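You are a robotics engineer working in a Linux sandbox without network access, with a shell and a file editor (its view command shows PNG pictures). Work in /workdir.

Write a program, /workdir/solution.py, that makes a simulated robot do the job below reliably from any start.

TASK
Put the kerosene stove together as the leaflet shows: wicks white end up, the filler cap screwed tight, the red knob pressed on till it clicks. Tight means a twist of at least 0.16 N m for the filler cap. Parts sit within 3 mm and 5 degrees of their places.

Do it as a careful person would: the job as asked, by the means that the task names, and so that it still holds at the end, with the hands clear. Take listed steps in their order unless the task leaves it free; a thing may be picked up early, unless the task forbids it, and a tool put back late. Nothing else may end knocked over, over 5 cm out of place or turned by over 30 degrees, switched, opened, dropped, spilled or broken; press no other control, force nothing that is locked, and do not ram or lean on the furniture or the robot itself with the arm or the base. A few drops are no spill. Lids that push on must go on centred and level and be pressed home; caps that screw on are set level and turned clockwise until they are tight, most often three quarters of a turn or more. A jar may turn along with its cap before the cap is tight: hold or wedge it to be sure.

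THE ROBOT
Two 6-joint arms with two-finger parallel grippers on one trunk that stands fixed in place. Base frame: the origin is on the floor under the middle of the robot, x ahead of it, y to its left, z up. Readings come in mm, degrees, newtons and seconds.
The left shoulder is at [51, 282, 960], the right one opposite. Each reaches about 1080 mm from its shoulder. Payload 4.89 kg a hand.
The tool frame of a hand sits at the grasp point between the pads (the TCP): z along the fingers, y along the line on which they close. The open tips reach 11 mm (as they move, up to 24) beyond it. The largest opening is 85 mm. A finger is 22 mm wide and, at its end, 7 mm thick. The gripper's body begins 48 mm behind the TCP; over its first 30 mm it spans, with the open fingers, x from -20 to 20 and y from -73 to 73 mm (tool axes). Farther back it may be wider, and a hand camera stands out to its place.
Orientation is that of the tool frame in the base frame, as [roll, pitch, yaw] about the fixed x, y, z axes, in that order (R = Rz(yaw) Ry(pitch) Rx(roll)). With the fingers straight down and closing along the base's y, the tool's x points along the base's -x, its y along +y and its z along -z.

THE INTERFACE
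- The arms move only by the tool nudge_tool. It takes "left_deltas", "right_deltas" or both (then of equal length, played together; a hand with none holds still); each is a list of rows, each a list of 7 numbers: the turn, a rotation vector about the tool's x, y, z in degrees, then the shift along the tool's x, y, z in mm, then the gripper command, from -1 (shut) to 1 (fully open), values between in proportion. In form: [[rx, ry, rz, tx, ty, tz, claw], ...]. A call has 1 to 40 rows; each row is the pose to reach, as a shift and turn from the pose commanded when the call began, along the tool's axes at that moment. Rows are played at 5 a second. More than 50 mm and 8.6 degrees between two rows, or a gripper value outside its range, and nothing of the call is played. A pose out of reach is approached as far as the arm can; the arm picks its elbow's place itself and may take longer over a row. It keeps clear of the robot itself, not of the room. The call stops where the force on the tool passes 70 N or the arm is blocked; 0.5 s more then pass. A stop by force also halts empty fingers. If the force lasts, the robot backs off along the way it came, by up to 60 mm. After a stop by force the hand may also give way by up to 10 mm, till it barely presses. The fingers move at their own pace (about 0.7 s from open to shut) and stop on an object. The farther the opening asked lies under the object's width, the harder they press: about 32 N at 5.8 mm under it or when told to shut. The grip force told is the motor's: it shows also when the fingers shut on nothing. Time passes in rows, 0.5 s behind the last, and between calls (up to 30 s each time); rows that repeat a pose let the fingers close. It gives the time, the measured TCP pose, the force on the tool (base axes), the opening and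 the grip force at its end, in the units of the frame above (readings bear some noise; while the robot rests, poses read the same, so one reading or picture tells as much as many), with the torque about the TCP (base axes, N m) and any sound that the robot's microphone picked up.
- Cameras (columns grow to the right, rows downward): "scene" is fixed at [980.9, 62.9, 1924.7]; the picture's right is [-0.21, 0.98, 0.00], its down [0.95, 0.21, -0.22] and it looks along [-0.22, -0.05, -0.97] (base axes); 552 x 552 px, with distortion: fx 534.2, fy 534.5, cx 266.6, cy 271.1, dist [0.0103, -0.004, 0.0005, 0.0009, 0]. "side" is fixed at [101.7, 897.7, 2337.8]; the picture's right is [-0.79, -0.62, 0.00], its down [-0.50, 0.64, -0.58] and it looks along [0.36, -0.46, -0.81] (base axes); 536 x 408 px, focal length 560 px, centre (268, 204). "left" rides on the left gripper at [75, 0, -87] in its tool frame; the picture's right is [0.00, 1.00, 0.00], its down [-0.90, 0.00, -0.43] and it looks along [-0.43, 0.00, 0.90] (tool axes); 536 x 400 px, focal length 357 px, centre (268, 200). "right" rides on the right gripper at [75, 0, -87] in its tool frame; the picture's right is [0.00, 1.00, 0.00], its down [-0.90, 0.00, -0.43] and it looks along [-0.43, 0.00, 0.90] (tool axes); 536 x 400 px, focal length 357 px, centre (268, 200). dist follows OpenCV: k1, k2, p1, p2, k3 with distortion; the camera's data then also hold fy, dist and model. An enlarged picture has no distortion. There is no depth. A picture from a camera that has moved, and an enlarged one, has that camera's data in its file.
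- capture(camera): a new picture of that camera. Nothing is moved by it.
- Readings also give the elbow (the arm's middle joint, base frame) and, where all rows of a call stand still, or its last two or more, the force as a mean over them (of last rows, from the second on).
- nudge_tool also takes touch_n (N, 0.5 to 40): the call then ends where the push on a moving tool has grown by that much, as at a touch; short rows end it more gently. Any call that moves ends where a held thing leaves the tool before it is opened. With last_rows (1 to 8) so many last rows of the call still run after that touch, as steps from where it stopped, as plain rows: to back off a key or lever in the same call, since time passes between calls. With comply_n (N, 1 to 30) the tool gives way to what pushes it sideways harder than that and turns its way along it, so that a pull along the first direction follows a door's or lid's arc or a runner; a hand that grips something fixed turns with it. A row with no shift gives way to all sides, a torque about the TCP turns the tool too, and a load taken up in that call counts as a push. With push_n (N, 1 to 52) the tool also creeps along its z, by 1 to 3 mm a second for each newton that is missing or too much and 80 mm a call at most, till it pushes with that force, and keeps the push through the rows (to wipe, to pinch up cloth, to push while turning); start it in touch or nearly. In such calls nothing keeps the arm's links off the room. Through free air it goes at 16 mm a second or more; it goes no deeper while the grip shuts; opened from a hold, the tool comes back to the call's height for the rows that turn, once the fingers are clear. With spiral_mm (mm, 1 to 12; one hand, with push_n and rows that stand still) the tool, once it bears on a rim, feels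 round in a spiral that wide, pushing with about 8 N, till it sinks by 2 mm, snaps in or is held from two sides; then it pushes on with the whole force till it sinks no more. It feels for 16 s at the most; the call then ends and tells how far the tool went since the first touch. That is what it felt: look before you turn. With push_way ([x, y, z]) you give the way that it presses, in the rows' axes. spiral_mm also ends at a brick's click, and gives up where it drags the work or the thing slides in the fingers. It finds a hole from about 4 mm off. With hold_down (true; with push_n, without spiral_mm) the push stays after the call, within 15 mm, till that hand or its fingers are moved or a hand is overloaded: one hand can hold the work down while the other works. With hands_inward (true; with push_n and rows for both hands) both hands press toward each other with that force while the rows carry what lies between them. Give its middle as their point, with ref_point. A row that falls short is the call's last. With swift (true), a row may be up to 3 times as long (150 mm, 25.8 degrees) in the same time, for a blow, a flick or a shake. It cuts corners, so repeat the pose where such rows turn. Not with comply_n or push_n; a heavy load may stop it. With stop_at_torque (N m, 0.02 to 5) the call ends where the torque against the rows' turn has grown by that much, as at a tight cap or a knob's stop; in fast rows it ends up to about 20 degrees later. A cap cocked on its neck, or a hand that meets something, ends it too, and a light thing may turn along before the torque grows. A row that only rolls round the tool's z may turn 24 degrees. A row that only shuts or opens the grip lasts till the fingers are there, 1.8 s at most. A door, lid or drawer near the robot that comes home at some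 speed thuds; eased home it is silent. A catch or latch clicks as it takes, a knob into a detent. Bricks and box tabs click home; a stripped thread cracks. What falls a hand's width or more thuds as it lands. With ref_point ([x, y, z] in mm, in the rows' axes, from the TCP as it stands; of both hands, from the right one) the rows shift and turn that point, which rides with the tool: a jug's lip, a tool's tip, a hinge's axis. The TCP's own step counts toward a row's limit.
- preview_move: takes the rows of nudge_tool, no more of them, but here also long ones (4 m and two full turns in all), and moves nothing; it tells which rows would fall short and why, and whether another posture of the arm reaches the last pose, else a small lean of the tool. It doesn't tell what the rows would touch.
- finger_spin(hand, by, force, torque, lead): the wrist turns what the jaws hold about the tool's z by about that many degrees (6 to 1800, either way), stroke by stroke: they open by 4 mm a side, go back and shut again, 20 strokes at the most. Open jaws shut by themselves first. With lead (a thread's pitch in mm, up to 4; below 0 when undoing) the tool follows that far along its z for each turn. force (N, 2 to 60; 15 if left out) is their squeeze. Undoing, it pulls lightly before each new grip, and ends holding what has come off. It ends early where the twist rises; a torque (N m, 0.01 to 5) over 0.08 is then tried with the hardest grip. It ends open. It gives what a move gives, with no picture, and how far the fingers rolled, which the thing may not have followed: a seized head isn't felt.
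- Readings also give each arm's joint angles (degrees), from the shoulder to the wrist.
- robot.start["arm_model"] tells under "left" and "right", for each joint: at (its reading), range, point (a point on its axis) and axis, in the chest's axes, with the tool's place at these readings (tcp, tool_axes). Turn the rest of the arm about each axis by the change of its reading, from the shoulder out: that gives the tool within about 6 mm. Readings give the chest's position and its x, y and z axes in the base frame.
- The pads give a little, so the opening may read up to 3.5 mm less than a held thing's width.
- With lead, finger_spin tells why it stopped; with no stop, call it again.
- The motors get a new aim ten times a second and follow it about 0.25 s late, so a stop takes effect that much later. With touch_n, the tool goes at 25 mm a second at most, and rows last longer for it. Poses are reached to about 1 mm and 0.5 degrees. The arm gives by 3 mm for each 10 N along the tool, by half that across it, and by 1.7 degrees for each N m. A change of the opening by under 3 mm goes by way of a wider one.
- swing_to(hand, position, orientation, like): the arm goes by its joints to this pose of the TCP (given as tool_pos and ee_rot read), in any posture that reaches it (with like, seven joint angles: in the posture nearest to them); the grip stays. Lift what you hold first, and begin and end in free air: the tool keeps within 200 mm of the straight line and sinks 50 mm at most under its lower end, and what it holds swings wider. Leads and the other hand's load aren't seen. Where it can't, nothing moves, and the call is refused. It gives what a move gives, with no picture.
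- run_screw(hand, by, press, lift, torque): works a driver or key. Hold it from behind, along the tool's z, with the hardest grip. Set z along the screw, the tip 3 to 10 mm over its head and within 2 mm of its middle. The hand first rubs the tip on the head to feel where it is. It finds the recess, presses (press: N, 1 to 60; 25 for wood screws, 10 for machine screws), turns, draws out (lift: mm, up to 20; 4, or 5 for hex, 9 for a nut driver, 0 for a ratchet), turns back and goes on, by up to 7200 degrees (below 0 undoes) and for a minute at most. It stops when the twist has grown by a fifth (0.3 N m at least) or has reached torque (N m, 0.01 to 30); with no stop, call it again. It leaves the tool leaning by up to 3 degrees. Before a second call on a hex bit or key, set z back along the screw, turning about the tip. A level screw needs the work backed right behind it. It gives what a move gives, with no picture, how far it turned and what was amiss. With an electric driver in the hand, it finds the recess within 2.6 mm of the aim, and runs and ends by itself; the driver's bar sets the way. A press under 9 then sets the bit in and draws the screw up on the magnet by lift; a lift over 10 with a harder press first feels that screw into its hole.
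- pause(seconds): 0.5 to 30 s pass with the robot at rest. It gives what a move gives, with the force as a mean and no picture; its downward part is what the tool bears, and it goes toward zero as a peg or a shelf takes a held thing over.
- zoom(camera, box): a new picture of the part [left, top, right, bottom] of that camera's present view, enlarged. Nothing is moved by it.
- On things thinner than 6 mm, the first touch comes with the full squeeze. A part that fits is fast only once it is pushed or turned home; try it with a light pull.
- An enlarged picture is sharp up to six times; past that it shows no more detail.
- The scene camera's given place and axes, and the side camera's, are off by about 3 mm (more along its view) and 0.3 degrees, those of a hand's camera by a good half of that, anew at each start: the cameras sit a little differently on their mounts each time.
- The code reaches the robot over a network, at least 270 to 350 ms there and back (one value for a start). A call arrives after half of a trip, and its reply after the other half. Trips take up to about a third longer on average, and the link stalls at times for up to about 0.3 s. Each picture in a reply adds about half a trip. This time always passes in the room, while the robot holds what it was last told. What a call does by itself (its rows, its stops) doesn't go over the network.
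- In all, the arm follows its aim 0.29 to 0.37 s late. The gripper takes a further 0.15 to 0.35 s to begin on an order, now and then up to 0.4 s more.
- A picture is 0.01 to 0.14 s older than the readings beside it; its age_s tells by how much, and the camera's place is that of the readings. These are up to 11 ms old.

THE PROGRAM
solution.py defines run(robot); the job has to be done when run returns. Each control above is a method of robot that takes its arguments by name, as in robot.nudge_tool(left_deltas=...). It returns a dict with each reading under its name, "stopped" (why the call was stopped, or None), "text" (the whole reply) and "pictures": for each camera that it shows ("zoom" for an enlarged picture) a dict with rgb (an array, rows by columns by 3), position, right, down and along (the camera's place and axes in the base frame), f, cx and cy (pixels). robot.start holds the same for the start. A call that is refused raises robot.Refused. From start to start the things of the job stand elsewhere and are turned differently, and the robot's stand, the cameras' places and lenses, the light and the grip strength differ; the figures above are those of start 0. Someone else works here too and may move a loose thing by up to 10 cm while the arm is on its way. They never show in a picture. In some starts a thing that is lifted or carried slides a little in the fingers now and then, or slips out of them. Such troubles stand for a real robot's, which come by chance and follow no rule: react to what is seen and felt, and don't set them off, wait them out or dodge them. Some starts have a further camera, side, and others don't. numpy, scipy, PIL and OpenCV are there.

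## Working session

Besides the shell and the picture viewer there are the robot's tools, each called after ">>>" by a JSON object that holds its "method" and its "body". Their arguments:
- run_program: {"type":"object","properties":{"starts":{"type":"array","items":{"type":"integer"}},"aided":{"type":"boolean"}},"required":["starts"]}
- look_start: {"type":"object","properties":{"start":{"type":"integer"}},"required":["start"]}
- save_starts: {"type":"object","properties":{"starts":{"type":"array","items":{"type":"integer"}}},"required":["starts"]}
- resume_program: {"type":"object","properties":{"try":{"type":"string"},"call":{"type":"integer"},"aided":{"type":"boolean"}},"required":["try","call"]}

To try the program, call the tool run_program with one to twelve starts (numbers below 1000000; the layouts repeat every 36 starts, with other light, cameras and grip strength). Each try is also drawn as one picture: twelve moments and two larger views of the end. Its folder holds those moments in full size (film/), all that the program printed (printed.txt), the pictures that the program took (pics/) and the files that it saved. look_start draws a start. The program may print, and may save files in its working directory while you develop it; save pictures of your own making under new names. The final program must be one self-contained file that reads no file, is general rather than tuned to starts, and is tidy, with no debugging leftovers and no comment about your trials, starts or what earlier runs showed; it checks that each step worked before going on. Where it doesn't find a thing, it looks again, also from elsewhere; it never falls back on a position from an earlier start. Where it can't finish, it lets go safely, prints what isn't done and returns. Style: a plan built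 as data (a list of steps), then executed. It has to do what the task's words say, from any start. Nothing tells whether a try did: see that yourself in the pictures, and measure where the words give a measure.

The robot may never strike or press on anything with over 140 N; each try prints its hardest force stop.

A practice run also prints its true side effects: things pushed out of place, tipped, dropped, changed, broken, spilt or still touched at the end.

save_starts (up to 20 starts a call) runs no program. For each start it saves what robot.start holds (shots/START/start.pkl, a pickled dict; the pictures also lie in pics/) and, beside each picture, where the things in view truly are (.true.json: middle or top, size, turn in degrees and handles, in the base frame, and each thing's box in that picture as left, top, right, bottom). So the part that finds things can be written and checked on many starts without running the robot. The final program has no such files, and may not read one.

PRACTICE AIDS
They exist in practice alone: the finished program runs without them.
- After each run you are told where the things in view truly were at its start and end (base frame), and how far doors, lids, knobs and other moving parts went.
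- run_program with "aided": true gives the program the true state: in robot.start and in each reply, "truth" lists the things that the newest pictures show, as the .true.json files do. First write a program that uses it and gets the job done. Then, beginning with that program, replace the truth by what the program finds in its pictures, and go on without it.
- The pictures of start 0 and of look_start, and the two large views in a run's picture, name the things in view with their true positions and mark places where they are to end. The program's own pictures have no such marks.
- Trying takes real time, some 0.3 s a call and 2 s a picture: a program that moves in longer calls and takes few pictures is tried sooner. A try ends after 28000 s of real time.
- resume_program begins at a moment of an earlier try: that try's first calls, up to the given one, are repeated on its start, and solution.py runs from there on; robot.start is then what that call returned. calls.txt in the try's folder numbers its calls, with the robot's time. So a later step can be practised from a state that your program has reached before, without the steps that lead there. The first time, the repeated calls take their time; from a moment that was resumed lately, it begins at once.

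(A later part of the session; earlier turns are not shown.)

```bash
cd /workdir; cat src/p1_parts.py src/p2_sight.py
```

```text
"""Puts the kerosene stove together in the order of its leaflet.

The fixed camera shows roughly where the parts are. The hand cameras, calibrated on the stove
itself, measure each part before it is gripped, in the hand, and again on its seat.
Lengths are in mm, angles in degrees, forces in N.
"""
import re
from dataclasses import dataclass, field
from functools import lru_cache
from typing import Callable

import cv2
import numpy as np
from scipy.ndimage import map_coordinates
from scipy.optimize import least_squares
from scipy.spatial.distance import cdist
from scipy.spatial.transform import Rotation

UP = np.array([0.0, 0.0, 1.0])
TABLE = 740.0       # height of the table top
SIDE_ROOM = 750.0   # how far to either side a hand may go
TILE = 120.0        # side of the squares in which the table is searched for a lost thing


class Trouble(Exception):
    """A step did not go as planned; it may be tried again."""


class Missing(Exception):
    """A thing is found by none of the cameras."""


# ------------------------------------------------------------------------------------ geometry

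def rotation(vector):
    return Rotation.from_rotvec(vector, degrees=True).as_matrix()


def rotation_vector(matrix):
    return Rotation.from_matrix(matrix).as_rotvec(degrees=True)


def polar(radius, angle, z=0.0):
    angle = np.radians(angle)
    return np.stack(np.broadcast_arrays(radius * np.cos(angle), radius * np.sin(angle), z), -1)


def bearing(vector):
    return float(np.degrees(np.arctan2(vector[1], vector[0])))


def wrap(angle):
    return (angle + 180.0) % 360.0 - 180.0


def flat(vector):
    """Length of a vector as seen from above."""
    return np.hypot(vector[..., 0], vector[..., 1])


def unit(vector):
    return vector / np.maximum(np.linalg.norm(vector, axis=-1, keepdims=True), 1e-9)


def from_line(points, a, b):
    """How far points lie from the line a-b, as seen from above."""
    span = (b - a)[:2]
    share = np.clip((points - a)[..., :2] @ span / max(span @ span, 1e-6), 0, 1)
    return flat(points - a - share[..., None] * (b - a))


@dataclass(frozen=True)
class Pose:
    p: np.ndarray
    R: np.ndarray = field(default_factory=lambda: np.eye(3))

    def __call__(self, points):
        return self.p + np.asarray(points, float) @ self.R.T

    def __matmul__(self, other):
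        return Pose(self(other.p), self.R @ other.R)

    def inverse(self):
        return Pose(-self.p @ self.R, self.R.T)

    def shifted(self, by):
        return Pose(self.p + by, self.R)

    def towards(self, other, share):
        swing = rotation(share * rotation_vector(self.R.T @ other.R))
        return Pose(self.p + share * (other.p - self.p), self.R @ swing)

    @property
    def yaw(self):
        return bearing(self.R[:, 0])

    @property
    def lean(self):
        return float(np.degrees(np.arccos(np.clip(self.R[2, 2], -1, 1))))


def standing(place, yaw=0.0):
    return Pose(np.array(place, float), rotation(yaw * UP))


def on_table(pose):
    return standing([*pose.p[:2], TABLE], pose.yaw)


# ------------------------------------------------------------------------------ the parts' shapes
# Each part has its own frame: the origin in the middle of its foot, z along its axis.

ORIGIN = np.zeros(3)
SPINDLE = polar(101.0, 0.0)
NECK = polar(101.0, -90.0)
SOCKETS = polar(102.0, 45.0 + 90.0 * np.arange(4))
WICK_HOLES = polar(39.0, 22.5 + 45.0 * np.arange(8))
WICK_STORE = [np.array([x, y, 5.0]) for y in (-19, 19) for x in (-54, -18, 18, 54)]
POST_STORE = [np.array([x, 0.0, 5.0]) for x in (-69, -23, 23, 69)]


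@dataclass(frozen=True)
class Solid:
    """An upright prism: all that lies between two radii from the line a-b."""
    outer: float
    bottom: float
    top: float
    inner: float = 0.0
    a: np.ndarray = field(default_factory=ORIGIN.copy)
    b: np.ndarray = None

    def ends(self):
        return np.array([self.a, self.a if self.b is None else self.b])

    def points(self):
        rims = [polar(self.outer, np.arange(0, 360, 15.0), z) for z in (self.bottom, self.top)]
        return np.vstack([rim + end for rim in rims for end in self.ends()])

    def beside(self, points, pose):
        """How far points lie to the side of it, as seen from above."""
        return from_line(points, *pose(self.ends() + [[0, 0, self.bottom], [0, 0, self.top]])) - self.outer

    def clearance(self, points):
        """How far points, given in its frame, are from it. Room beyond its ends counts threefold."""
        radius, z = from_line(points, *self.ends()), points[:, 2]
        return np.max([radius - self.outer, self.inner - radius, 3 * (z - self.top), 3 * (self.bottom - z)], 0)

    def summit(self, pose):
        return pose(self.points())[:, 2].max()

    def covers(self, eye, points, margin):
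        """Which points it hides from the eye, if it is wider by the margin (all in its frame)."""
        rays = points - eye + 1e-6
        levels = np.array([[self.bottom + 1.0], [self.top - 1.0]])
        enter, leave = np.sort(np.clip((levels - eye[2]) / rays[:, 2], 0, 1), 0)[..., None]
        a, b = self.ends()
        centres = np.linspace(a, b, int(flat(b - a) / self.outer) + 1)[:, None]
        first, span = (eye + enter * rays - centres)[..., :2], ((leave - enter) * rays)[:, :2]
        share = np.clip(-(first * span).sum(-1) / np.maximum((span * span).sum(-1), 1e-9), 0, 1)
        nearest, farthest = flat(first + share[..., None] * span), np.maximum(flat(first), flat(first + span))
        crosses = (nearest < self.outer + margin) & (farthest > self.inner - margin)
        return crosses.any(0) & (leave > enter)[:, 0]


def arc(eye, radius, z, side, span, centre=ORIGIN):
    """Part of a level circle: near to an eye above it (1) or far from it (-1); from below, the reverse."""
    count = int(np.clip(np.radians(span) * radius / 1.2, 8, 36))
    middle = bearing((eye - centre) * (side if eye[2] > z else -side))
    return centre + polar(radius, middle + np.linspace(-span, span, count), z)


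def circle(radius, z, centre=ORIGIN):
    return centre + polar(radius, np.linspace(0, 360, int(np.clip(3 * radius, 14, 64)), False), z)


def line(a, b, count=12):
    return np.linspace(a, b, count)


def flanks(eye, radius, bottom, top, centre=ORIGIN, count=12):
    """The two straight edges that an upright cylinder shows to the eye."""
    spread = np.degrees(np.arccos(min(radius / max(flat(eye - centre), 1e-6), 1.0)))
    feet = centre + polar(radius, bearing(eye - centre) + np.array([-spread, spread]))
    return [line(foot + bottom * UP, foot + top * UP, count) for foot in feet]


def tank_outline(eye):
    curves = [circle(4.29, 100.3, hole) for hole in WICK_HOLES]
    for socket in SOCKETS:
        curves += [circle(6.16, 105.0, socket), arc(eye, 10.0, 104.6, -1, 80, socket),
                   arc(eye, 10.2, 75.7, 1, 60, socket), *flanks(eye, 10.2, 79, 101, socket, 6)]
    return curves + [circle(49.25, 100.3), arc(eye, 71.5, 83.0, -1, 80), arc(eye, 71.5, 75.0, 1, 70),
                     arc(eye, 124.4, 73.7, -1, 80), arc(eye, 124.1, 0.0, 1, 60),
                     arc(eye, 24.1, 106.2, -1, 80), arc(eye, 11.9, 75.5, 1, 80, NECK),
                     arc(eye, 7.7, 75.0, 1, 70, SPINDLE)]


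def knob_outline(eye):
    return [arc(eye, 13.0, 17.3, -1, 80), arc(eye, 12.5, 17.3, 1, 60), arc(eye, 13.1, 0.0, 1, 65),
            *flanks(eye, 13.3, 3, 12, count=6)]


def cap_outline(eye):
    return [arc(eye, 14.0, 14.5, -1, 80), arc(eye, 13.3, 14.0, 1, 60), arc(eye, 14.1, 0.0, 1, 65),
            *flanks(eye, 14.1, 3, 11, count=6)]


def wick_outline(eye):
    return [arc(eye, 3.15, 42.1, -1, 65), arc(eye, 3.9, 30.4, 1, 60), arc(eye, 3.4, 0.0, 1, 55),
            *flanks(eye, 3.9, 3, 28), *flanks(eye, 3.8, 32, 38, count=5)]


def post_outline(eye):
    point = [line(low[0], high[0], 4) for low, high in zip(flanks(eye, 3.6, 140, 141), flanks(eye, 1.2, 145, 146))]
    return [arc(eye, 5.8, 135.3, 1, 70), arc(eye, 5.2, 0.0, 1, 55), *point,
            *flanks(eye, 5.95, 3, 132, count=24)]


def spreader_outline(eye):
    return [arc(eye, 30.7, 11.8, -1, 85), arc(eye, 30.7, 7.8, 1, 80), arc(eye, 6.8, 11.8, 1, 65),
            arc(eye, 6.9, 26.1, -1, 65), *flanks(eye, 6.8, 14, 24, count=5)]


def tube_outline(radius, height):
    def outline(eye):
        return [arc(eye, radius + 0.4, height - 0.8, -1, 85), arc(eye, radius - 2.7, height + 0.2, 1, 80),
                arc(eye, radius - 0.3, 0.0, 1, 60), *flanks(eye, radius, 6, height - 8)]
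    return outline


def ring_outline(eye):
    curves = [arc(eye, 118.0, 5.0, -1, 85), arc(eye, 118.0, 0.0, 1, 85), arc(eye, 84.2, 5.0, 1, 85),
              arc(eye, 84.2, 0.0, -1, 85)]
    for hole, angle in zip(SOCKETS, range(0, 360, 90)):
        along, across = polar(1.0, angle), polar(2.75, angle + 90)
        across = across * np.sign(across @ eye)
        curves += [arc(eye, 4.5, 5.0, 1, 80, hole),
                   line(60 * along - across + 21.1 * UP, 78 * along - across + 21.1 * UP, 6),
                   line(60 * along + across + 6.0 * UP, 78 * along + across + 6.0 * UP, 6)]
    return curves


def block_outline(length, width, height):
    def outline(eye):
        corners = np.array([[1, 1], [-1, 1], [-1, -1], [1, -1], [1, 1]]) * [length / 2, width / 2]
        curves = []
        for a, b in zip(corners, corners[1:]):
            z = 0.0 if (eye[:2] - a) @ (a + b) > 0 else height
            curves.append(line([*(0.9 * a + 0.1 * b), z], [*(0.1 * a + 0.9 * b), z], 16))
        return curves
    return outline


# Tints are weights on the logarithms of red, green and blue; a part stands out from the table by 1.
GREEN, RED, BRASS = np.array([-4, 4, 0]), np.array([1.6, -1.6, 0]), np.array([0, 1.8, -1.8])
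WOOD, DARK, SLATE = np.array([3, 0, -3]), np.full(3, -0.7), np.array([0, -6, 6])


def probes(tint, radius, z, beside, heights, count=20):
    """Points on a circle that bear the tint, each with points beside it that show the table."""
    return [(tint, polar(radius, angle, z), [polar(beside, angle, height) for height in heights])
            for angle in np.linspace(0, 360, count, False) + 9]


def tube_probes(tint, radius, height):
    return (probes(tint, radius, height / 2, radius + 5, (0, height), 28)
            + probes(tint, radius, height / 2, radius - 6, (0, height), 10))


def block_probes(length, width, height):
    edge = [(u, v) for u in np.linspace(-1, 1, 6) for v in (-1, 1)]
    edge += [(u, v) for u in (-1, 1) for v in (-0.6, 0, 0.6)]
    return [(WOOD, np.array([u * (length / 2 - 4), v * (width / 2 - 4), height]),
             [np.array([u * (length / 2 + 5), v * (width / 2 + 5), z]) for z in (0, height)])
            for u, v in edge]


@dataclass(frozen=True)
class Grip:
    """How a part is held."""
    tips: float             # height of the finger tips over its foot
    width: float            # opening while it is held
    approach: float         # opening on the way to it
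    release: float          # opening that lets it go
    tilts: tuple            # leans of the tool that may be used
    floor: float = -np.inf  # height over its foot that the corners of the tips must clear
    ahead: float = 0.0      # how far the middle of the pads lies beyond its axis
    aside: float = 0.0      # how far from its axis the pinch lies, along the line of closing


@dataclass(frozen=True, eq=False)
class Kind:
    name: str
    solids: list
    outline: Callable
    probes: list = ()
    symmetry: float = 0.0   # turn after which it looks the same; 0 for round things
    grip: Grip = None

    @property
    def radius(self):
        return max(solid.outer + flat(solid.ends()).max() for solid in self.solids)

    @property
    def height(self):
        return max(solid.top for solid in self.solids)

    @property
    def size(self):
        return max(self.radius, self.height / 2)

    @property
    def middle(self):
        return self.height / 2 * UP

    def points(self):
        return np.vstack([solid.points() for solid in self.solids])

    def turned(self, pose, turn):
        """The pose after a turn about the part's middle."""
        return Pose(pose(self.middle) - turn @ pose.R @ self.middle, turn @ pose.R)

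    def reversed(self, pose):
        """The pose with the part's ends changed round."""
        return self.turned(pose, rotation(180 * pose.R[:, 1]))

    def lying(self, place, heading):
        """The pose in which it lies on that place with its top towards the heading."""
        upright = standing(place + self.radius * UP - self.middle, heading)
        return self.turned(upright, rotation(polar(90.0, heading + 90)))


ANY_TILT = (0, 8, 15, 22, 29, 36, 43, 50)
ROD_TILTS = (0, 8, 15, 22, 29, 36, 43, -43, 50, -50, 57, -57)
ALL_TILTS = (0, *(side * tilt for tilt in (15, 22, 29, 36, 43, 50, 57, 75, 90) for side in (1, -1)))
TANK = Kind('tank',
            [Solid(124, 0, 75), Solid(71, 73, 84), Solid(49.5, 82, 100), Solid(24.5, 98, 108),
             Solid(4, 73, 94, a=SPINDLE), Solid(10, 73, 90, a=NECK),
             *(Solid(10, 73, 105, a=socket) for socket in SOCKETS)],
            tank_outline,
            probes(GREEN, 115, 75, 130, (0, 75)) + probes(GREEN, 80, 75, 64, (85,))
            + [(BRASS, NECK + polar(4, a, 89), [NECK + polar(19, a, 76)]) for a in range(0, 360, 45)],
            360, Grip(99, 48.1, 62, 62, ANY_TILT[:7], floor=97.5, ahead=6))
KNOB = Kind('red knob', [Solid(13.4, 0, 18)], knob_outline, probes(RED, 8, 15, 19, (0, 18), 12),
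            0, Grip(5, 26.9, 45, 42, ANY_TILT[:5], floor=0.5))
CAP = Kind('filler cap', [Solid(14.4, 0, 15)], cap_outline, probes(BRASS, 9, 13, 20, (0, 16), 12),
           0, Grip(4, 28.6, 47, 44, (0,), floor=0.5))
WICK = Kind('wick', [Solid(4, 0, 42)], wick_outline, grip=Grip(28, 8.0, 22, 17, ROD_TILTS))
POST = Kind('post', [Solid(6, 0, 146)], post_outline, grip=Grip(119, 11.4, 28, 24, ROD_TILTS))
INNER = Kind('inner chimney', [Solid(28, 0, 75, 25)], tube_outline(28, 75),
             tube_probes(DARK, 26.5, 75), 0, Grip(55, 55.2, 75, 70, ANY_TILT[:7]))
SPREADER = Kind('flame spreader', [Solid(31, 0, 11), Solid(6.5, 11, 27)], spreader_outline,
                probes(DARK, 26, 11, 36, (11,), 14) + probes(SLATE, 18, 11, 38, (11,), 14),
                0, Grip(14, 13.2, 32, 28, ANY_TILT[:5], floor=11.5))
OUTER = Kind('outer chimney', [Solid(53, 0, 95, 50)], tube_outline(53, 95),
             tube_probes(DARK, 51.5, 95), 0, Grip(78, 4.1, 16, 10, ANY_TILT[:5], aside=51.5))
SHIELD = Kind('heat shield', [Solid(75.5, 0, 110, 72.5)], tube_outline(75.5, 110),
              tube_probes(GREEN, 74, 110), 0, Grip(91, 3.6, 16, 11, ANY_TILT[:5], aside=74))
RING = Kind('pan support',
            [Solid(118, 0, 4.7, 84),
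             *(Solid(2.5, 4.7, 21.5, a=polar(54, a), b=polar(116, a)) for a in range(0, 360, 90))],
            ring_outline,
            probes(DARK, 113, 5, 123, (0,)) + probes(SLATE, 92, 5, 76, (0,))
            + [(DARK, polar(r, a, 14), [polar(r, a + 14, 0), polar(r, a - 14, 0)])
               for a in range(0, 360, 90) for r in (60, 68, 76)],
< truncated lines 366-491 >
...xels, normals, reach):
        """Offsets along the normals to the clearest edges within reach, and which were found."""
        steps = np.arange(-reach - 1, reach + 1.01, 0.25)
        rays = pixels[:, None] + steps[:, None] * normals[:, None]
        tones = np.stack([map_coordinates(self.tones[..., channel], [rays[..., 1], rays[..., 0]],
                                          order=1, mode='nearest') for channel in range(3)], -1)
        slope, steps = np.linalg.norm(tones[:, 4:] - tones[:, :-4], axis=-1), steps[2:-2]
        peak = (slope[:, 1:-1] >= slope[:, :-2]) & (slope[:, 1:-1] > slope[:, 2:])
        merit = peak * slope[:, 1:-1] * np.exp(-(steps[1:-1] / reach) ** 2)
        best, rows = merit.argmax(1) + 1, np.arange(len(pixels))
        before, top, after = (slope[rows, best + k] for k in (-1, 0, 1))
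        offsets = steps[best] + 0.125 * (before - after) / np.minimum(before - 2 * top + after, -1e-6)
        return offsets, (merit.max(1) > 0) & (top > 2.5)


def moved(pose, motion, pivot):
    """The pose after a shift (first three) and a turn about the pivot (last three)."""
    turn = rotation(motion[3:])
    return Pose(pivot + turn @ (pose.p - pivot) + motion[:3], turn @ pose.R)


def lattice(**ranges):
    """All motions on a grid, from (reach, step) for any of x, y, z, rx, ry, rz."""
    axes = [np.arange(-reach, reach + step / 2, step)
            for reach, step in (ranges.get(name, (0, 1)) for name in ('x', 'y', 'z', 'rx', 'ry', 'rz'))]
    return np.stack(np.meshgrid(*axes, indexing='ij'), -1).reshape(-1, 6)


def shifts(frame, **ranges):
    """All shifts on a grid along the axes of a frame."""
    return lattice(**ranges) @ np.kron(np.eye(2), frame.R.T)


class Match:
    """Lays the outline of a part over pictures of it, in which other things may cover it."""

    def __init__(self, kind, views, others=()):
        self.kind, self.views, self.others = kind, views, others

    def traces(self, pose):
        """For each view: the outline's visible points, their pixels and their normals there."""
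        for view in self.views:
            eye = view.camera.p
            curves = self.kind.outline(pose.inverse()(eye))
            points = np.vstack(curves)
            ahead = points + 0.1 * unit(np.vstack([np.gradient(curve, axis=0) for curve in curves]))
            pixels = view.project(pose(points))
            normals = unit(view.project(pose(ahead)) - pixels)[:, ::-1] * [1, -1]
            seen = view.shows(pixels) & ~Thing(self.kind, pose).covers(eye, pose(points), -1.0)
            for other in self.others:
                seen &= ~other.covers(eye, pose(points), 0.8)
            if seen.sum() > 5:
                yield view, points[seen], pixels[seen], normals[seen]

    def scores(self, pose, motions, pivot, tolerance):
        """For each motion, how well the moved outline lies on edges (up to 1)."""
        turns, total, count = rotation(motions[:, 3:]).transpose(0, 2, 1), np.zeros(len(motions)), 0
        for view, points, _, normals in self.traces(pose):
            edges = view.edge_field(tolerance * view.scale(pose.p))
            for some in (slice(k, k + 500) for k in range(0, len(motions), 500)):
                places = (pose(points) - pivot) @ turns[some] + (pivot + motions[some, None, :3])
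                total[some] += (view.at(edges, view.project(places)) @ (normals @ [1, -1j]) ** 2).real
            count += len(points)
        return total / max(count, 20)

    def search(self, poses, motions, pivot, tolerance):
        """The best that the motions make of any of the poses."""
        scores = np.array([self.scores(pose, motions, pivot, tolerance) for pose in poses])
        start, motion = np.unravel_index(scores.argmax(), scores.shape)
        return moved(poses[start], motions[motion], pivot)

    def merit(self, pose, tolerance):
        return self.scores(pose, lattice(), pose.p, tolerance)[0]

    def roam(self, poses):
        """The best that a random search, narrowing in rounds, makes of any of the poses."""
        kind, random = self.kind, np.random.default_rng(0)
        turn = np.degrees(1 / max(kind.size, 30))
        for spread, keep in ((8.0, 16), (4.0, 8), (2.0, 4), (1.0, 1)):
            motions = np.vstack([np.zeros(6), random.normal(0, spread * np.repeat([1, turn], 3), (3000, 6))])
            tolerance = 0.4 + spread / 4
            poses = [self.search([pose], motions, pose(kind.middle), tolerance) for pose in poses]
            poses = sorted(poses, key=lambda pose: -self.merit(pose, tolerance))[:keep]
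        return poses[0]

    def tint(self, tint, points):
        """How strong a tint is at these points."""
        return np.mean([np.median(np.log(view.at(view.tones, view.project(points))) @ tint) for view in self.views])

    def extent(self, pose):
        """How many points of the outline are in sight."""
        return sum(len(points) for _, points, _, _ in self.traces(pose))

    def sightings(self, pose, reach):
        """The edges found within so many mm of the outline."""
        found = []
        for view, points, pixels, normals in self.traces(pose):
            offsets, good = view.nearest_edges(pixels, normals, max(1.5, reach * view.scale(pose.p)))
            found.append((view, points[good], (pixels + offsets[:, None] * normals)[good], normals[good]))
        return found

    @staticmethod
    def misses(pose, sightings):
        return np.concatenate([np.zeros(0)] + [((view.project(pose(points)) - pixels) * normals).sum(1)
                                               for view, points, pixels, normals in sightings])

    def refine(self, pose, freedom, pivot, reaches=(2.0, 1.0, 0.6)):
        """Fits the pose; freedom tells how far it may be off in each of the six motions."""
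        basis = np.diag(np.array(freedom, float))
        basis = basis[basis.any(1)]
        amounts = np.zeros(len(basis))
        for reach in reaches:
            sightings = self.sightings(moved(pose, amounts @ basis, pivot), reach)
            amounts = least_squares(
                lambda x: np.append(self.misses(moved(pose, x @ basis, pivot), sightings), 0.7 * x),
                amounts, loss='cauchy', f_scale=max(reach, 0.5), max_nfev=15).x
        return moved(pose, amounts @ basis, pivot)

    def support(self, pose):
        """The share of the visible outline that lies on an edge of the right direction."""
        hits = []
        for view, _, pixels, normals in self.traces(pose):
            slack = max(0.8, view.slack * view.scale(pose.p))
            offsets, good = view.nearest_edges(pixels, normals, 2 * slack)
            edges = view.at(view.edge_field(0.8), pixels + offsets[:, None] * normals)
            aligned = (edges * (normals @ [1, -1j]) ** 2).real > 0.6 * np.abs(edges)
            hits += list(good & aligned & (np.abs(offsets) < slack))
        return sum(hits) / max(len(hits), 20)

    def fit_standing(self, pose, reach, turns=(0,)):
        """Fits a thing that stands flat on the table, up to so far from where it is expected."""
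        turn, poses = 4 if self.kind.symmetry else 0, [pose @ standing(ORIGIN, yaw) for yaw in turns]
        pose = self.search(poses, lattice(x=(reach, 1.5), y=(reach, 1.5), rz=(turn, 1)), pose.p, 1.0)
        pose = self.search([pose], lattice(x=(3, 0.5), y=(3, 0.5), rz=(turn / 4, 0.5)), pose.p, 0.4)
        return self.refine(pose, (3, 3, 0, 0, 0, turn / 2), pose.p, (1.5, 1.0, 0.6))

    def fit_stored(self, pose):
        """Fits a wick or a post that leans in its hole."""
        lean = np.degrees(6 / self.kind.height)
        pose = self.search([pose], lattice(rx=(lean, lean / 8), ry=(lean, lean / 8)), pose.p, 0.7)
        return self.refine(pose, (0.5, 0.5, 0, 2, 2, 0), pose.p, (1.2, 0.6))

    def best(self, *poses):
        """The pose that lies best on the edges; the first one unless another is clearly better."""
        return poses[np.argmax([self.support(pose) + 0.03 * (pose is poses[0]) for pose in poses])]

    def polish(self, pose, pivot):
        """Fits all freedoms from near by. A rod is also tried along its length, which its flanks do not tell."""
        freedom = (3, 3, 3, 3, 3, 2 if self.kind.symmetry or pose.lean > 20 else 0)
        pose = self.refine(pose, freedom, pivot, (1.5, 0.8, 0.5))
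        if self.kind not in RODS:
            return pose
        along = self.search([pose], shifts(pose, z=(20, 0.5)), pivot, 0.5)
        return self.best(pose, self.refine(along, freedom, pivot, (0.8, 0.5)))

    def fit_across(self, pose):
        """Fits a part to a single picture, which tells little of its distance if it is thin."""
        pose = self.search([pose], shifts(self.views[0].camera, x=(3, 0.5), y=(3, 0.5)), pose.p, 0.5)
        freedom = np.repeat([self.kind.radius / 25, 0.3], 3)
        return self.refine(pose, freedom, pose(self.kind.middle), (1.2, 0.8))

    def fit_free(self, pose, pivot):
        """Fits all freedoms of a part. If it is not near the pose, it may have slid, swung or rolled."""
        lean = np.degrees(1.5 / max(self.kind.height, self.kind.radius, 30))
        fit = self.polish(pose, pivot)
        if self.support(fit) < 0.72:
            motions = lattice(x=(3, 1.5), y=(3, 1.5), z=(12, 1.5), rx=(5 * lean, lean), ry=(5 * lean, lean))
            fit = self.best(fit, self.polish(self.search([pose], motions, pivot, 1.0), pivot))
        if self.support(fit) < 0.62:
            lower = [pose.shifted(-z * UP) for z in np.linspace(0, min(self.kind.size, 30), 6)]
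            fit = self.best(fit, self.polish(self.roam([fit, *lower]), pivot))
        return fit

    def brass_end(self, pose):
        """How much more like brass a wick's foot looks than its top."""
        return self.tint(BRASS, pose(line(3 * UP, 10 * UP))) - self.tint(BRASS, pose(line(32 * UP, 39 * UP)))

    def right_way_round(self, pose):
        """Fits a part both ways round, and tells which end is its top."""
        kind = self.kind

        def likelihood(option):
            if kind in TUBES:
                return option.R[2, 2] - 0.3 * option.R[0, 2]
            return self.support(option) + (self.brass_end(option) if kind is WICK else 0.1 * option.R[2, 2])

        options = (pose, kind.reversed(pose))
        return max((self.polish(option, option(kind.middle)) for option in options), key=likelihood)


class Survey:
    """The table as a picture shows it from above, for finding things by their tints."""
    STEP, BORDER = 2.0, 70

    def __init__(self, view):
        self.view, self.layers = view, {}
        self.logs = np.log(view.rgb.astype(np.float32) + 6)
        self.xs, self.ys = np.arange(420, 1320, self.STEP), np.arange(-860, 800, self.STEP)
        self.grid = np.stack(np.meshgrid(self.xs, self.ys, TABLE, indexing='ij'), -1)[:, :, 0]
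        top = self.rectified(0)
        middle = (np.abs(self.grid[..., 0] - 870) < 200) & (np.abs(self.grid[..., 1]) < 480)
        self.colour = np.nanmedian(top[middle], 0)
        self.edge = max(self.near_edge(top[:, np.abs(self.ys - y) < 200]) for y in (-200, 200))

    def rectified(self, z):
        pixels = self.view.project(self.grid + z * UP).astype(np.float32)
        return cv2.remap(self.logs, pixels[..., 0], pixels[..., 1], cv2.INTER_LINEAR,
                         borderValue=(np.nan,) * 3)

    def near_edge(self, strip):
        """Where the dark floor gives way to the table."""
        rise = np.nan_to_num(strip[4:, :, 1] - strip[:-4, :, 1])
        return self.xs[2:-2][np.median(rise, 1)[self.xs[2:-2] < 800].argmax()]

    def layer(self, tint, z):
        """How strong the tint is at that height, and how much the colour there is the table's."""
        if (tuple(tint), z) not in self.layers:
            logs = np.nan_to_num(self.rectified(z) - self.colour)
            cast = np.hypot(0.6 * (logs[..., 0] - logs[..., 1]), logs[..., 1] - logs[..., 2])
            bare = np.clip(1.7 - cast / 0.1, 0.4, 1) if tint is not GREEN else np.ones_like(cast)
            self.layers[tuple(tint), z] = logs @ tint.astype(np.float32), bare
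        return self.layers[tuple(tint), z]

    def tint_scores(self, kind, yaw, cells):
        """How well the probes of a kind stand out from the table, for each of the cells."""
        def shifted(image, offset):
            steps = np.round(turn @ offset / self.STEP).astype(int)
            return image[tuple(slice(c.start + k, c.stop + k, c.step) for c, k in zip(cells, steps))]

        total, turn = 0, rotation(yaw * UP)
        for tint, point, beside in kind.probes:
            own, best = shifted(self.layer(tint, point[2])[0], point), -0.5
            for spot in beside:
                other, bare = (shifted(image, spot) for image in self.layer(tint, spot[2]))
                best = np.maximum(best, np.minimum(own - other, 1) * bare)
            total = total + best
        return total / len(kind.probes)

    def candidates(self, kind, others, count):
        """The best places for such a thing on the table, clear of the others, with their scores."""
        whole = [slice(self.BORDER, len(axis) - self.BORDER, 2) for axis in (self.xs, self.ys)]
        places = self.grid[tuple(whole)]
        yaws = np.linspace(0, kind.symmetry, 18 if kind.symmetry == 180 else 1, False)
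        score = np.max([self.tint_scores(kind, yaw, whole) for yaw in yaws], 0)
        score[places[..., 0] < self.edge] = -1
        for other in others:
            score[other.room(places) < 0.7 * kind.solids[0].outer] = -1
        for _ in range(count):
            cell = np.unravel_index(score.argmax(), score.shape)
            score[flat(places - places[cell]) < 40] = -1
            near = [slice(c.start + 2 * k - 2, c.start + 2 * k + 3) for c, k in zip(whole, cell)]
            yaws = np.arange(0, kind.symmetry or 1, 3.0)
            fine = np.array([self.tint_scores(kind, yaw, near) for yaw in yaws])
            weights = np.exp((fine - fine.max()) / 0.02)
            place = np.average(self.grid[tuple(near)].reshape(-1, 3), 0, weights.sum(0).ravel())
            yield float(fine.max()), standing(place, yaws[weights.sum((1, 2)).argmax()])

    def guesses(self, kind, others):
        """Likely places for such a thing, the best first. Tubes have little colour, so outlines count too."""
        found = list(self.candidates(kind, others, 30 if kind is INNER else 8 if kind in TUBES else 2))
        if kind in TUBES:
            match, around = Match(kind, [self.view]), lattice(x=(32, 2), y=(32, 2))
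            fits = [(score, match.search([pose], around, pose.p, 1.5)) for score, pose in found]
            found = [(min(score, 0.46), pose) for score, pose in found[:1]]
            found += [(min(score + 0.3, match.merit(pose, 1.5)), pose) for score, pose in fits
                      if all(other.room(pose.p) > 0.7 * kind.radius for other in others)]
        return [pose for score, pose in sorted(found, key=lambda entry: -entry[0])[:5] if score > 0.45]
```

```bash
cd /workdir; sed -n 360,424p src/p1_parts.py; sed -n 1,70p src/p2_sight.py
```

```text
            [Solid(118, 0, 4.7, 84),
             *(Solid(2.5, 4.7, 21.5, a=polar(54, a), b=polar(116, a)) for a in range(0, 360, 90))],
            ring_outline,
            probes(DARK, 113, 5, 123, (0,)) + probes(SLATE, 92, 5, 76, (0,))
            + [(DARK, polar(r, a, 14), [polar(r, a + 14, 0), polar(r, a - 14, 0)])
               for a in range(0, 360, 90) for r in (60, 68, 76)],
            90, Grip(7, 65.7, 85, 80, ANY_TILT[:4], floor=5.5, aside=83))
WICK_BLOCK = Kind('wick block', [Solid(40, 0, 17, a=polar(-46, 0), b=polar(46, 0))],
                  block_outline(145, 75, 17), block_probes(145, 75, 17), 180)
POST_BLOCK = Kind('post block', [Solid(32, 0, 30, a=polar(-74, 0), b=polar(74, 0))],
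                  block_outline(190, 60, 30), block_probes(190, 60, 30), 180)
RODS, TUBES = (WICK, POST), (INNER, OUTER, SHIELD)


class Thing:
    """A part or a block, and what is known of its whereabouts."""

    def __init__(self, kind, place=None, on=None):
        self.kind = kind
        self.on = on                # the block, the tank or the arm that bears it; None if it is loose
        self.place = place          # its pose in the frame of what bears it
        self.lost = place is None
        self.source = None          # what bore it, and where, before it was last gripped
        self.seat = None            # the seat that it was picked for

    @property
    def pose(self):
        return self.on.pose @ self.place if self.on else self.place

    @property
    def held(self):
        return self.on is not None and not isinstance(self.on, Thing)

    @property
    def known(self):
        return not self.lost and (self.on is None or self.held or self.on.known)

    @property
    def stands(self):
        """Whether it stands flat on the table."""
        return self.on is None and self.place.lean < 4 and abs(self.place.p[2] - TABLE) < 3

    @property
    def astray(self):
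        """Whether it lies or leans where it fell."""
        return self.on is None and not self.stands

    @property
    def middle(self):
        return self.pose(self.kind.middle)

    def points(self):
        return self.pose(self.kind.points())

    def note(self, pose, on):
        self.on, self.place = on, on.pose.inverse() @ pose if on else pose

    def room(self, points):
        """How far points lie from its footprint."""
        return self.kind.solids[0].beside(points, self.pose)

    def covers(self, eye, points, margin):
        inward = self.pose.inverse()
        eye, points = inward(eye), inward(points)
        return np.any([solid.covers(eye, points, margin) for solid in self.kind.solids], 0)

# ------------------------------------------------------------------------------------- pictures

class View:
    """One picture and the camera that took it."""

    def __init__(self, picture, arm=None):
        self.rgb, self.arm = picture['rgb'], arm
        u, _, vt = np.linalg.svd(np.array([picture['right'], picture['down'], picture['along']]).T)
        self.told = Pose(np.array(picture['position'], float), u @ vt)
        self.focal = np.array([picture['f'], picture.get('fy', picture['f'])])
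        self.centre = np.array([picture['cx'], picture['cy']]) - 0.5
        self.distortion = picture.get('dist')
        self.size = np.array(self.rgb.shape[1::-1])
        self.hidden = np.zeros(self.rgb.shape[:2], np.uint8)
        self.tones = cv2.GaussianBlur(np.sqrt(self.rgb.astype(np.float32) + 4) * 16, (0, 0), 0.7)
        self.slack = 0.35 if arm and arm.calibrated else 0.8        # how far an outline may be off
        self.fields = {}

    @property
    def camera(self):
        return self.told.shifted(-self.arm.bias) @ self.arm.mount_error if self.arm else self.told

    def project(self, points, camera=None):
        camera = camera or self.camera
        local = (points - camera.p) @ camera.R
        xy = local[..., :2] / np.maximum(local[..., 2:], 1.0)
        if self.distortion is not None:
            k1, k2, p1, p2, k3 = self.distortion
            x, y = np.moveaxis(np.clip(xy, -1.5, 1.5), -1, 0)
            r2 = x * x + y * y
            gain = 1 + r2 * (k1 + r2 * (k2 + r2 * k3))
            xy = np.stack([x * gain + 2 * p1 * x * y + p2 * (r2 + 2 * x * x),
                           y * gain + p1 * (r2 + 2 * y * y) + 2 * p2 * x * y], -1)
        return self.centre + self.focal * xy

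    def scale(self, point):
        """Pixels to the mm at that point."""
        return self.focal[0] / np.linalg.norm(point - self.told.p)

    def at(self, image, pixels):
        spot = np.clip(np.round(pixels).astype(int), 0, self.size - 1)
        return image[spot[..., 1], spot[..., 0]]

    def shows(self, pixels):
        return np.all((pixels > 3) & (pixels < self.size - 4), -1) & (self.at(self.hidden, pixels) == 0)

    def hide(self, bodies):
        """Marks what these convex bodies cover."""
        for corners in bodies:
            if self.camera.inverse()(corners)[:, 2].min() > 20:
                hull = cv2.convexHull(self.project(corners).astype(np.int32))
                cv2.fillConvexPoly(self.hidden, hull, 1)
                cv2.polylines(self.hidden, [hull], True, 1, 5)

    def edge_field(self, blur):
        """For each pixel a complex number: twice the angle of its edge, near 1 in size if clear."""
        blur = max(round(2 * blur) / 2, 0.5)
        if blur not in self.fields:
            tones = cv2.GaussianBlur(self.tones, (0, 0), blur)
            gx, gy = (cv2.Sobel(tones, cv2.CV_32F, *order, scale=0.125) for order in ((1, 0), (0, 1)))
            edges = ((gx + 1j * gy) ** 2).sum(-1) / ((gx ** 2 + gy ** 2).sum(-1) + 16 / (1 + blur ** 2))
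            edges[[0, -1]] = edges[:, [0, -1]] = 0
            self.fields[blur] = edges
        return np.where(self.hidden, 0, self.fields[blur])

    def nearest_edges(self, pixels, normals, reach):
        """Offsets along the normals to the clearest edges within reach, and which were found."""
        steps = np.arange(-reach - 1, reach + 1.01, 0.25)
        rays = pixels[:, None] + steps[:, None] * normals[:, None]
```

```bash
cd /workdir; cat src/p3_arm.py
```

```text
# ------------------------------------------------------------------------------------- the arms

CAMERA_MOUNT = Pose(np.array([75.0, 0.0, -87.0]),
                    np.array([[0, 1, 0], [-0.9025, 0, -0.4306], [-0.4306, 0, 0.9025]]).T)
PICTURE = np.array([536.0, 400.0])
FOCAL = 357.4
FELL_SHORT = 'it fell short of its aim'


def tool_axes(heading, tilt=0.0):
    """Fingers down but leaning towards the heading, the camera on the side they lean away from."""
    return rotation(heading * UP) @ rotation([0, -tilt, 0]) @ np.diag([-1.0, 1.0, -1.0])


def heading_of(tool):
    return wrap(bearing(tool.R[:, 1]) - 90)


def between(start, goal, share):
    """A tool pose on the way from one to another; the wrist never takes the way round the back."""
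    turn = heading_of(goal) - heading_of(start)
    straight = start.towards(Pose(goal.p, rotation(-turn * UP) @ goal.R), share)
    return Pose(straight.p, rotation(share * turn * UP) @ straight.R)


def strides(start, goal, step):
    """How many rows it takes from one tool pose to another, at so many mm a row."""
    return max(np.linalg.norm(goal.p - start.p) / step, np.linalg.norm(rotation_vector(start.R.T @ goal.R)) / 7.5)


def zoom_box(pixels, size, limit):
    """The part of a picture to enlarge so that it shows these pixels; None if that gains little."""
    low, high = np.clip([pixels.min(0) - 10, pixels.max(0) + 10], 0, size)
    zoom = min(limit, (size / np.maximum(high - low, 1)).min())
    corner = np.clip((low + high - size / zoom) / 2, 0, size - size / zoom)
    return [int(v) for v in (*corner, *(corner + size / zoom))] if zoom > 1.2 else None


def photograph(robot, camera, box=None):
    if box:
        return robot.zoom(camera=camera, box=box)['pictures']['zoom']
    return robot.capture(camera=camera)['pictures'][camera]


def tip_reach(gap):
    """How far the finger tips stand out beyond the tool's grasp point."""
    return float(np.interp(gap, [30, 56, 85], [24, 20, 11]))


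def hand_bodies(gap):
    """The hand as convex bodies in its own frame: two pads, two links, the palm, then the rest."""
    half, tip = gap / 2, tip_reach(gap)
    pad = [(half, tip), (half + 7, tip), (half + 7, tip - 6), (half + 14, tip - 13),
           (half + 14, tip - 39), (half, tip - 39)]
    link = [(half + 3, tip - 39), (half + 14, tip - 36), (half + 30, tip - 46),
            (max(63, half + 31), -68), (35, -80), (8, -60)]

    def box(y, low, high):
        return [(-y, low), (y, low), (y, high), (-y, high)]

    sections = [(np.multiply(shape, (side, 1)), (-width, width))
                for shape, width in ((pad, 11), (link, 19)) for side in (1, -1)]
    sections += [(box(30, -80, -48), (-20, 20)), (box(38, -300, -78), (-38, 38)),
                 (box(16, -120, -80), (66, 101)), (box(12, -126, -100), (38, 66)),
                 (box(20, -124, -82), (-54, -28))]
    return [np.array([[(x, y, z) for y, z in shape] for x in xs], float) for shape, xs in sections]


@lru_cache(maxsize=None)
def hand_points(gap):
    """Points on the hand's surface: those of the pads, and all the others."""
    clouds = []
    for near, far in hand_bodies(gap):
        rim = np.vstack([np.linspace(a, b, int(np.linalg.norm(b - a) / 9) + 1, False)
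                         for a, b in zip(near, np.roll(near, 1, 0))])
        depth = far[0] - near[0]
        clouds.append(np.vstack([rim + share * depth for share in np.linspace(0, 1, 4)]))
    return np.vstack(clouds[:2]), np.vstack(clouds[2:])


class Arm:
    """One arm: where it is, where it was told to be, and what it holds."""

    def __init__(self, robot, name):
        self.robot, self.name, self.side = robot, name, 1 if name == 'left' else -1
        self.base = np.array([60.0, 420.0 * self.side, 960.0])
        self.read(robot.start)
        self.aim, self.gap = self.pose, min(self.opening, 85.0)
        self.biases, self.bias = [], np.zeros(3)
        self.mount_error, self.calibrated = Pose(ORIGIN), False
        self.load, self.reply = None, None

    def read(self, reply):
        angles = reply[f'{self.name}_ee_rot']
        self.pose = Pose(np.array(reply[f'{self.name}_tool_pos'], float),
                         Rotation.from_euler('xyz', angles, degrees=True).as_matrix())
        self.force = np.array(reply[f'{self.name}_force'], float)
        self.opening = float(reply[f'{self.name}_finger_gap'])
        return reply

    def wrist(self, tool):
        """For a tool pose: the heading of the arm's plane, and where the two wrist joints lie."""
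        outer = tool([0, 0, -242])
        offset = np.degrees(np.arcsin(min(134 / flat(outer - self.base), 1)))
        heading = bearing(outer - self.base) + self.side * offset
        return heading, outer - 100 * unit(np.cross(tool.R[:, 2], polar(1.0, heading + 90))), outer

    def spare(self, tool):
        """How much of its reach the arm has left with that tool pose."""
        heading, inner, _ = self.wrist(tool)
        return 817 - np.hypot((inner - self.base) @ polar(1.0, heading), inner[2] - self.base[2])

    def twist(self, tool):
        """How far the last joint is turned from its middle with that tool pose."""
        heading, inner, outer = self.wrist(tool)
        joint = np.degrees(np.arccos(np.clip(unit(inner - outer) @ tool.R[:, 0], -1, 1)))
        return max(joint, abs(heading_of(tool) - heading))

    def wrist_points(self, tool):
        """Points on the underside of the wrist."""
        heading, inner, outer = self.wrist(tool)
        underside = np.vstack([circle(15, -55)[::5], circle(50, -30)[::4]])
        joints = (outer, inner, inner + polar(110 * self.side, heading + 90))
        return np.vstack([joint + underside for joint in joints])

    def raised(self, tool, level):
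        """The tool pose lifted to that level, or as near to it as the arm reaches."""
        lifts = np.linspace(max(level - tool.p[2], 0), 0, 16)
        return tool.shifted(next((z for z in lifts if self.spare(tool.shifted(z * UP)) > 5), 0) * UP)

    def move(self, *poses, gap=None, step=35.0, rest=1, **guards):
        """Goes through the poses in straight lines. Tells why it stopped early, if it did."""
        self.gap = self.gap if gap is None else gap
        path, setbacks = [self.aim], 0
        for pose in poses:
            start = path[-1]
            count = int(np.ceil(strides(start, pose, step)))
            path += [start.towards(pose, (k + 1) / count) for k in range(count)]
        path = path[1:] + [path[-1]] * max(rest, len(path) == 1)
        while path:
            stopped = self.play(path[:40], guards)
            if not stopped:
                path = path[40:]
            elif setbacks < 2 and ('left the tool' in stopped or stopped == FELL_SHORT):
                # Word of a slip may come a call late, and a hand that fell short may yet get there.
                path, setbacks = path[np.argmin([strides(self.aim, pose, step) for pose in path]):], setbacks + 1
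            else:
                return stopped
        return None

    def play(self, path, guards):
        steps = [self.aim.inverse() @ pose for pose in path]
        rows = [[*map(float, rotation_vector(step.R)), *map(float, step.p), self.gap / 42.5 - 1]
                for step in steps]
        self.reply = self.read(self.robot.nudge_tool(**{f'{self.name}_deltas': rows}, **guards))
        travelled, stopped = np.linalg.norm(path[-1].p - self.aim.p), self.reply['stopped']
        if not stopped and 'push_n' not in guards and flat(self.pose.p - path[-1].p) > 8:
            stopped, self.aim = FELL_SHORT, self.pose
        elif stopped and list(guards) == ['touch_n'] and 'left the tool' not in stopped:
            way = path[-1].p - self.aim.p
            share = np.clip((self.pose.p - self.aim.p) @ way / max(way @ way, 1e-6), 0, 1)
            self.aim = self.aim.towards(path[-1], share)
        elif stopped or 'push_n' in guards:
            self.aim = self.pose
        elif travelled > 20 and np.linalg.norm(self.force) < 1.8:
            self.aim = path[-1].towards(self.pose, 0.3)
        else:
            self.aim = path[-1]
        if self.load and self.opening < 0.5 * self.load.kind.grip.width:
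            thing = self.release()
            thing.lost = True
            raise Trouble(f'the {thing.kind.name} slipped out of the fingers')
        return stopped

    def release(self):
        """Notes that the load is no longer in the hand."""
        thing, self.load = self.load, None
        thing.note(thing.pose, None)
        return thing

    def go(self, *poses, **options):
        """Moves where nothing is expected to be in the way."""
        stopped = self.move(*poses, **options)
        if stopped:
            raise Trouble(f'the {self.name} hand was stopped on its way: {stopped}')

    def rise(self, by, **options):
        return self.move(self.aim.shifted(by * UP), **options)

    def spin(self, by, **options):
        """Turns what is held along a thread. Tells how far, and whether the torque asked for was reached."""
        lead = 1.5 if by > 0 else -1.5
        self.reply = self.read(self.robot.finger_spin(hand=self.name, by=by, force=20, lead=lead, **options))
        self.aim, self.gap = self.pose, self.opening
        rolled = re.search(r'rolled: (-?[\d.]+)', self.reply['text'])
        return float(rolled[1]) if rolled else by, 'torque asked' in self.reply['text']

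    def hears(self, *sounds):
        return any(sound in self.reply['text'] for sound in sounds)

    def correct(self, target):
        """Moves by as much as the tool is off the target, whatever its load makes it sag."""
        turn = target.R @ self.pose.R.T
        self.go(Pose(self.aim.p + target.p - self.pose.p, turn @ self.aim.R), step=8)

    def look(self, points=None):
        """A picture from the hand's camera, enlarged to these points if any are given."""
        box = None
        if points is not None:
            local = (self.pose @ CAMERA_MOUNT).inverse()(points)
            box = zoom_box(PICTURE / 2 + FOCAL * local[:, :2] / np.maximum(local[:, 2:], 30), PICTURE, 4)
        view = View(photograph(self.robot, self.name, box), self)
        if not self.calibrated:
            self.biases.append(view.told.p - self.pose(CAMERA_MOUNT.p))
            self.bias = np.mean(self.biases, 0)
        self.pose = view.told.shifted(-self.bias) @ CAMERA_MOUNT.inverse()
        view.hide(self.bodies()[:5])
        return view

    def bodies(self):
        return [self.pose(body.reshape(-1, 3)) for body in hand_bodies(self.opening)]

    def viewpoint(self, point, distance, offset, tilt):
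        """The tool pose that faces the camera to a point, as nearly from that side and lean as it can."""
        options = []
        for turn in range(-80, 81, 5):
            for lean in range(tilt, 51, 5):
                axes = tool_axes(bearing(point - self.base) + turn, lean)
                tool = Pose(point - axes @ CAMERA_MOUNT([0, 0, distance]), axes)
                lack = max(15 - self.spare(tool), 0) + max(abs(tool([0, 0, -240])[1]) + 90 - SIDE_ROOM, 0)
                options.append((10 * lack + abs(turn - offset) + 1.2 * (lean - tilt), tool))
        return min(options, key=lambda option: option[0])[1]

    def parking(self):
        return Pose(np.array([400.0, 330.0 * self.side, 1040.0]), tool_axes(0))


# ------------------------------------------------------------------------------ planning a grasp

def holds(thing, tilts):
    """Tool poses, in the part's frame, that hold it. A part that is upside down is held by its foot."""
    kind, grip = thing.kind, thing.kind.grip
    end = kind.reversed(Pose(ORIGIN)) if thing.pose.lean > 135 else Pose(ORIGIN)
    for tilt in tilts:
        sine, cosine = np.sin(np.radians(abs(tilt))), np.cos(np.radians(tilt))
        ahead, height = grip.ahead, max(grip.tips, grip.floor + 1 + 11 * sine)
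        if grip.aside:
            # A wall is pinched only so deep that the links behind the pads pass over its rim.
            depth = min(kind.height - height, 42 * cosine - 20 * sine - 3)
            if depth < 3:
                continue
            ahead, height = (depth + 11 * sine) * sine / cosine / 2, kind.height - depth
        elif lies(thing.pose):
            # The corners of the pads stay above what it lies on.
            ahead = min(8, 0.8 * kind.radius - 11 * cosine)
        axes = tool_axes(0, tilt)
        for aside in {grip.aside, -grip.aside}:
            tips = np.array([ahead if tilt >= 0 else -ahead, aside, height])
            yield tilt, end @ Pose(tips - tip_reach(grip.width) * axes[:, 2], axes)


def lies(pose):
    return pose.lean > 70


def way_off(pose, tool):
    """The direction in which the fingers come off a part in that pose."""
    axis = pose.R[:, 2] if pose.R[:, 2] @ tool.R[:, 2] < 0.3 else -pose.R[:, 2]
    return unit(UP + axis) if axis[2] < 0.94 else UP


def equals(kind, pose):
    """The poses of a part that differ only by a turn that does not matter to a grip or a seat."""
    first = bearing(pose.R[2]) if pose.lean > 10 and not kind.symmetry else 0
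    return [pose @ standing(ORIGIN, first + yaw) for yaw in range(0, 360, 90 if kind is RING else 10)]


class Clutter:
    """What the hand has to keep clear of."""

    def __init__(self, things):
        self.solids = [(thing, thing.pose, solid, solid.summit(thing.pose))
                       for thing in things for solid in thing.kind.solids]

    def crowding(self, arm, tool, gap, target):
        """A cost for all that the hand comes near to. Only the pads may be at the target or graze a thing."""
        pads, others = (tool(points) for points in hand_points(gap))
        others = np.vstack([others, arm.wrist_points(tool)])
        rooms = [(3 * (others[:, 2].min() - TABLE), 0), (SIDE_ROOM - np.abs(others[:, 1]).max(), 0)]
        for thing, pose, solid, top in self.solids:
            for points, least in [(others, 0), (pads, -4)][:1 if thing is target else 2]:
                points = points[points[:, 2] < top + 4]
                if len(points):
                    rooms.append((solid.clearance(pose.inverse()(points)).min(), least))
        rooms, least = np.array(rooms).T
        return (1.5 * np.maximum(10 - rooms, 0) + 40 * (rooms < 1) + 200 * (rooms < least)).sum()

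    def headroom(self, points, margin):
        """How far these points have to rise to pass over everything within the margin."""
        needs = [TABLE + 12 - points[:, 2].min()]
        for _, pose, solid, top in self.solids:
            low = points[points[:, 2] < top + 150]
            over = low[solid.beside(low, pose) < margin]
            if len(over):
                needs.append(top + 14 - over[:, 2].min())
        return max(needs)

    def best_tool(self, arm, frames, hold, gap, target, lift):
        """Of these equal poses of a part, the one that the arm holds best: (cost, tool pose)."""
        options = []
        for tool in (frame @ hold for frame in frames):
            if tool.lean > 118 and abs(heading_of(tool)) < 165:
                spare, twist = min(arm.spare(tool), arm.spare(tool.shifted(lift * UP))), arm.twist(tool)
                if spare > 3 and twist < 150:
                    strain = 0.08 * twist + 0.3 * max(twist - 60, 0) + 0.4 * max(25 - spare, 0)
                    options.append((strain + 300 * max(abs(tool.R[2, 1]) - 0.09, 0), tool))
        best = (np.inf, None)
        for cost, tool in sorted(options, key=lambda option: option[0]):
            if cost < best[0]:
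                best = min(best, (cost + self.crowding(arm, tool, gap, target), tool), key=lambda o: o[0])
        return best
```

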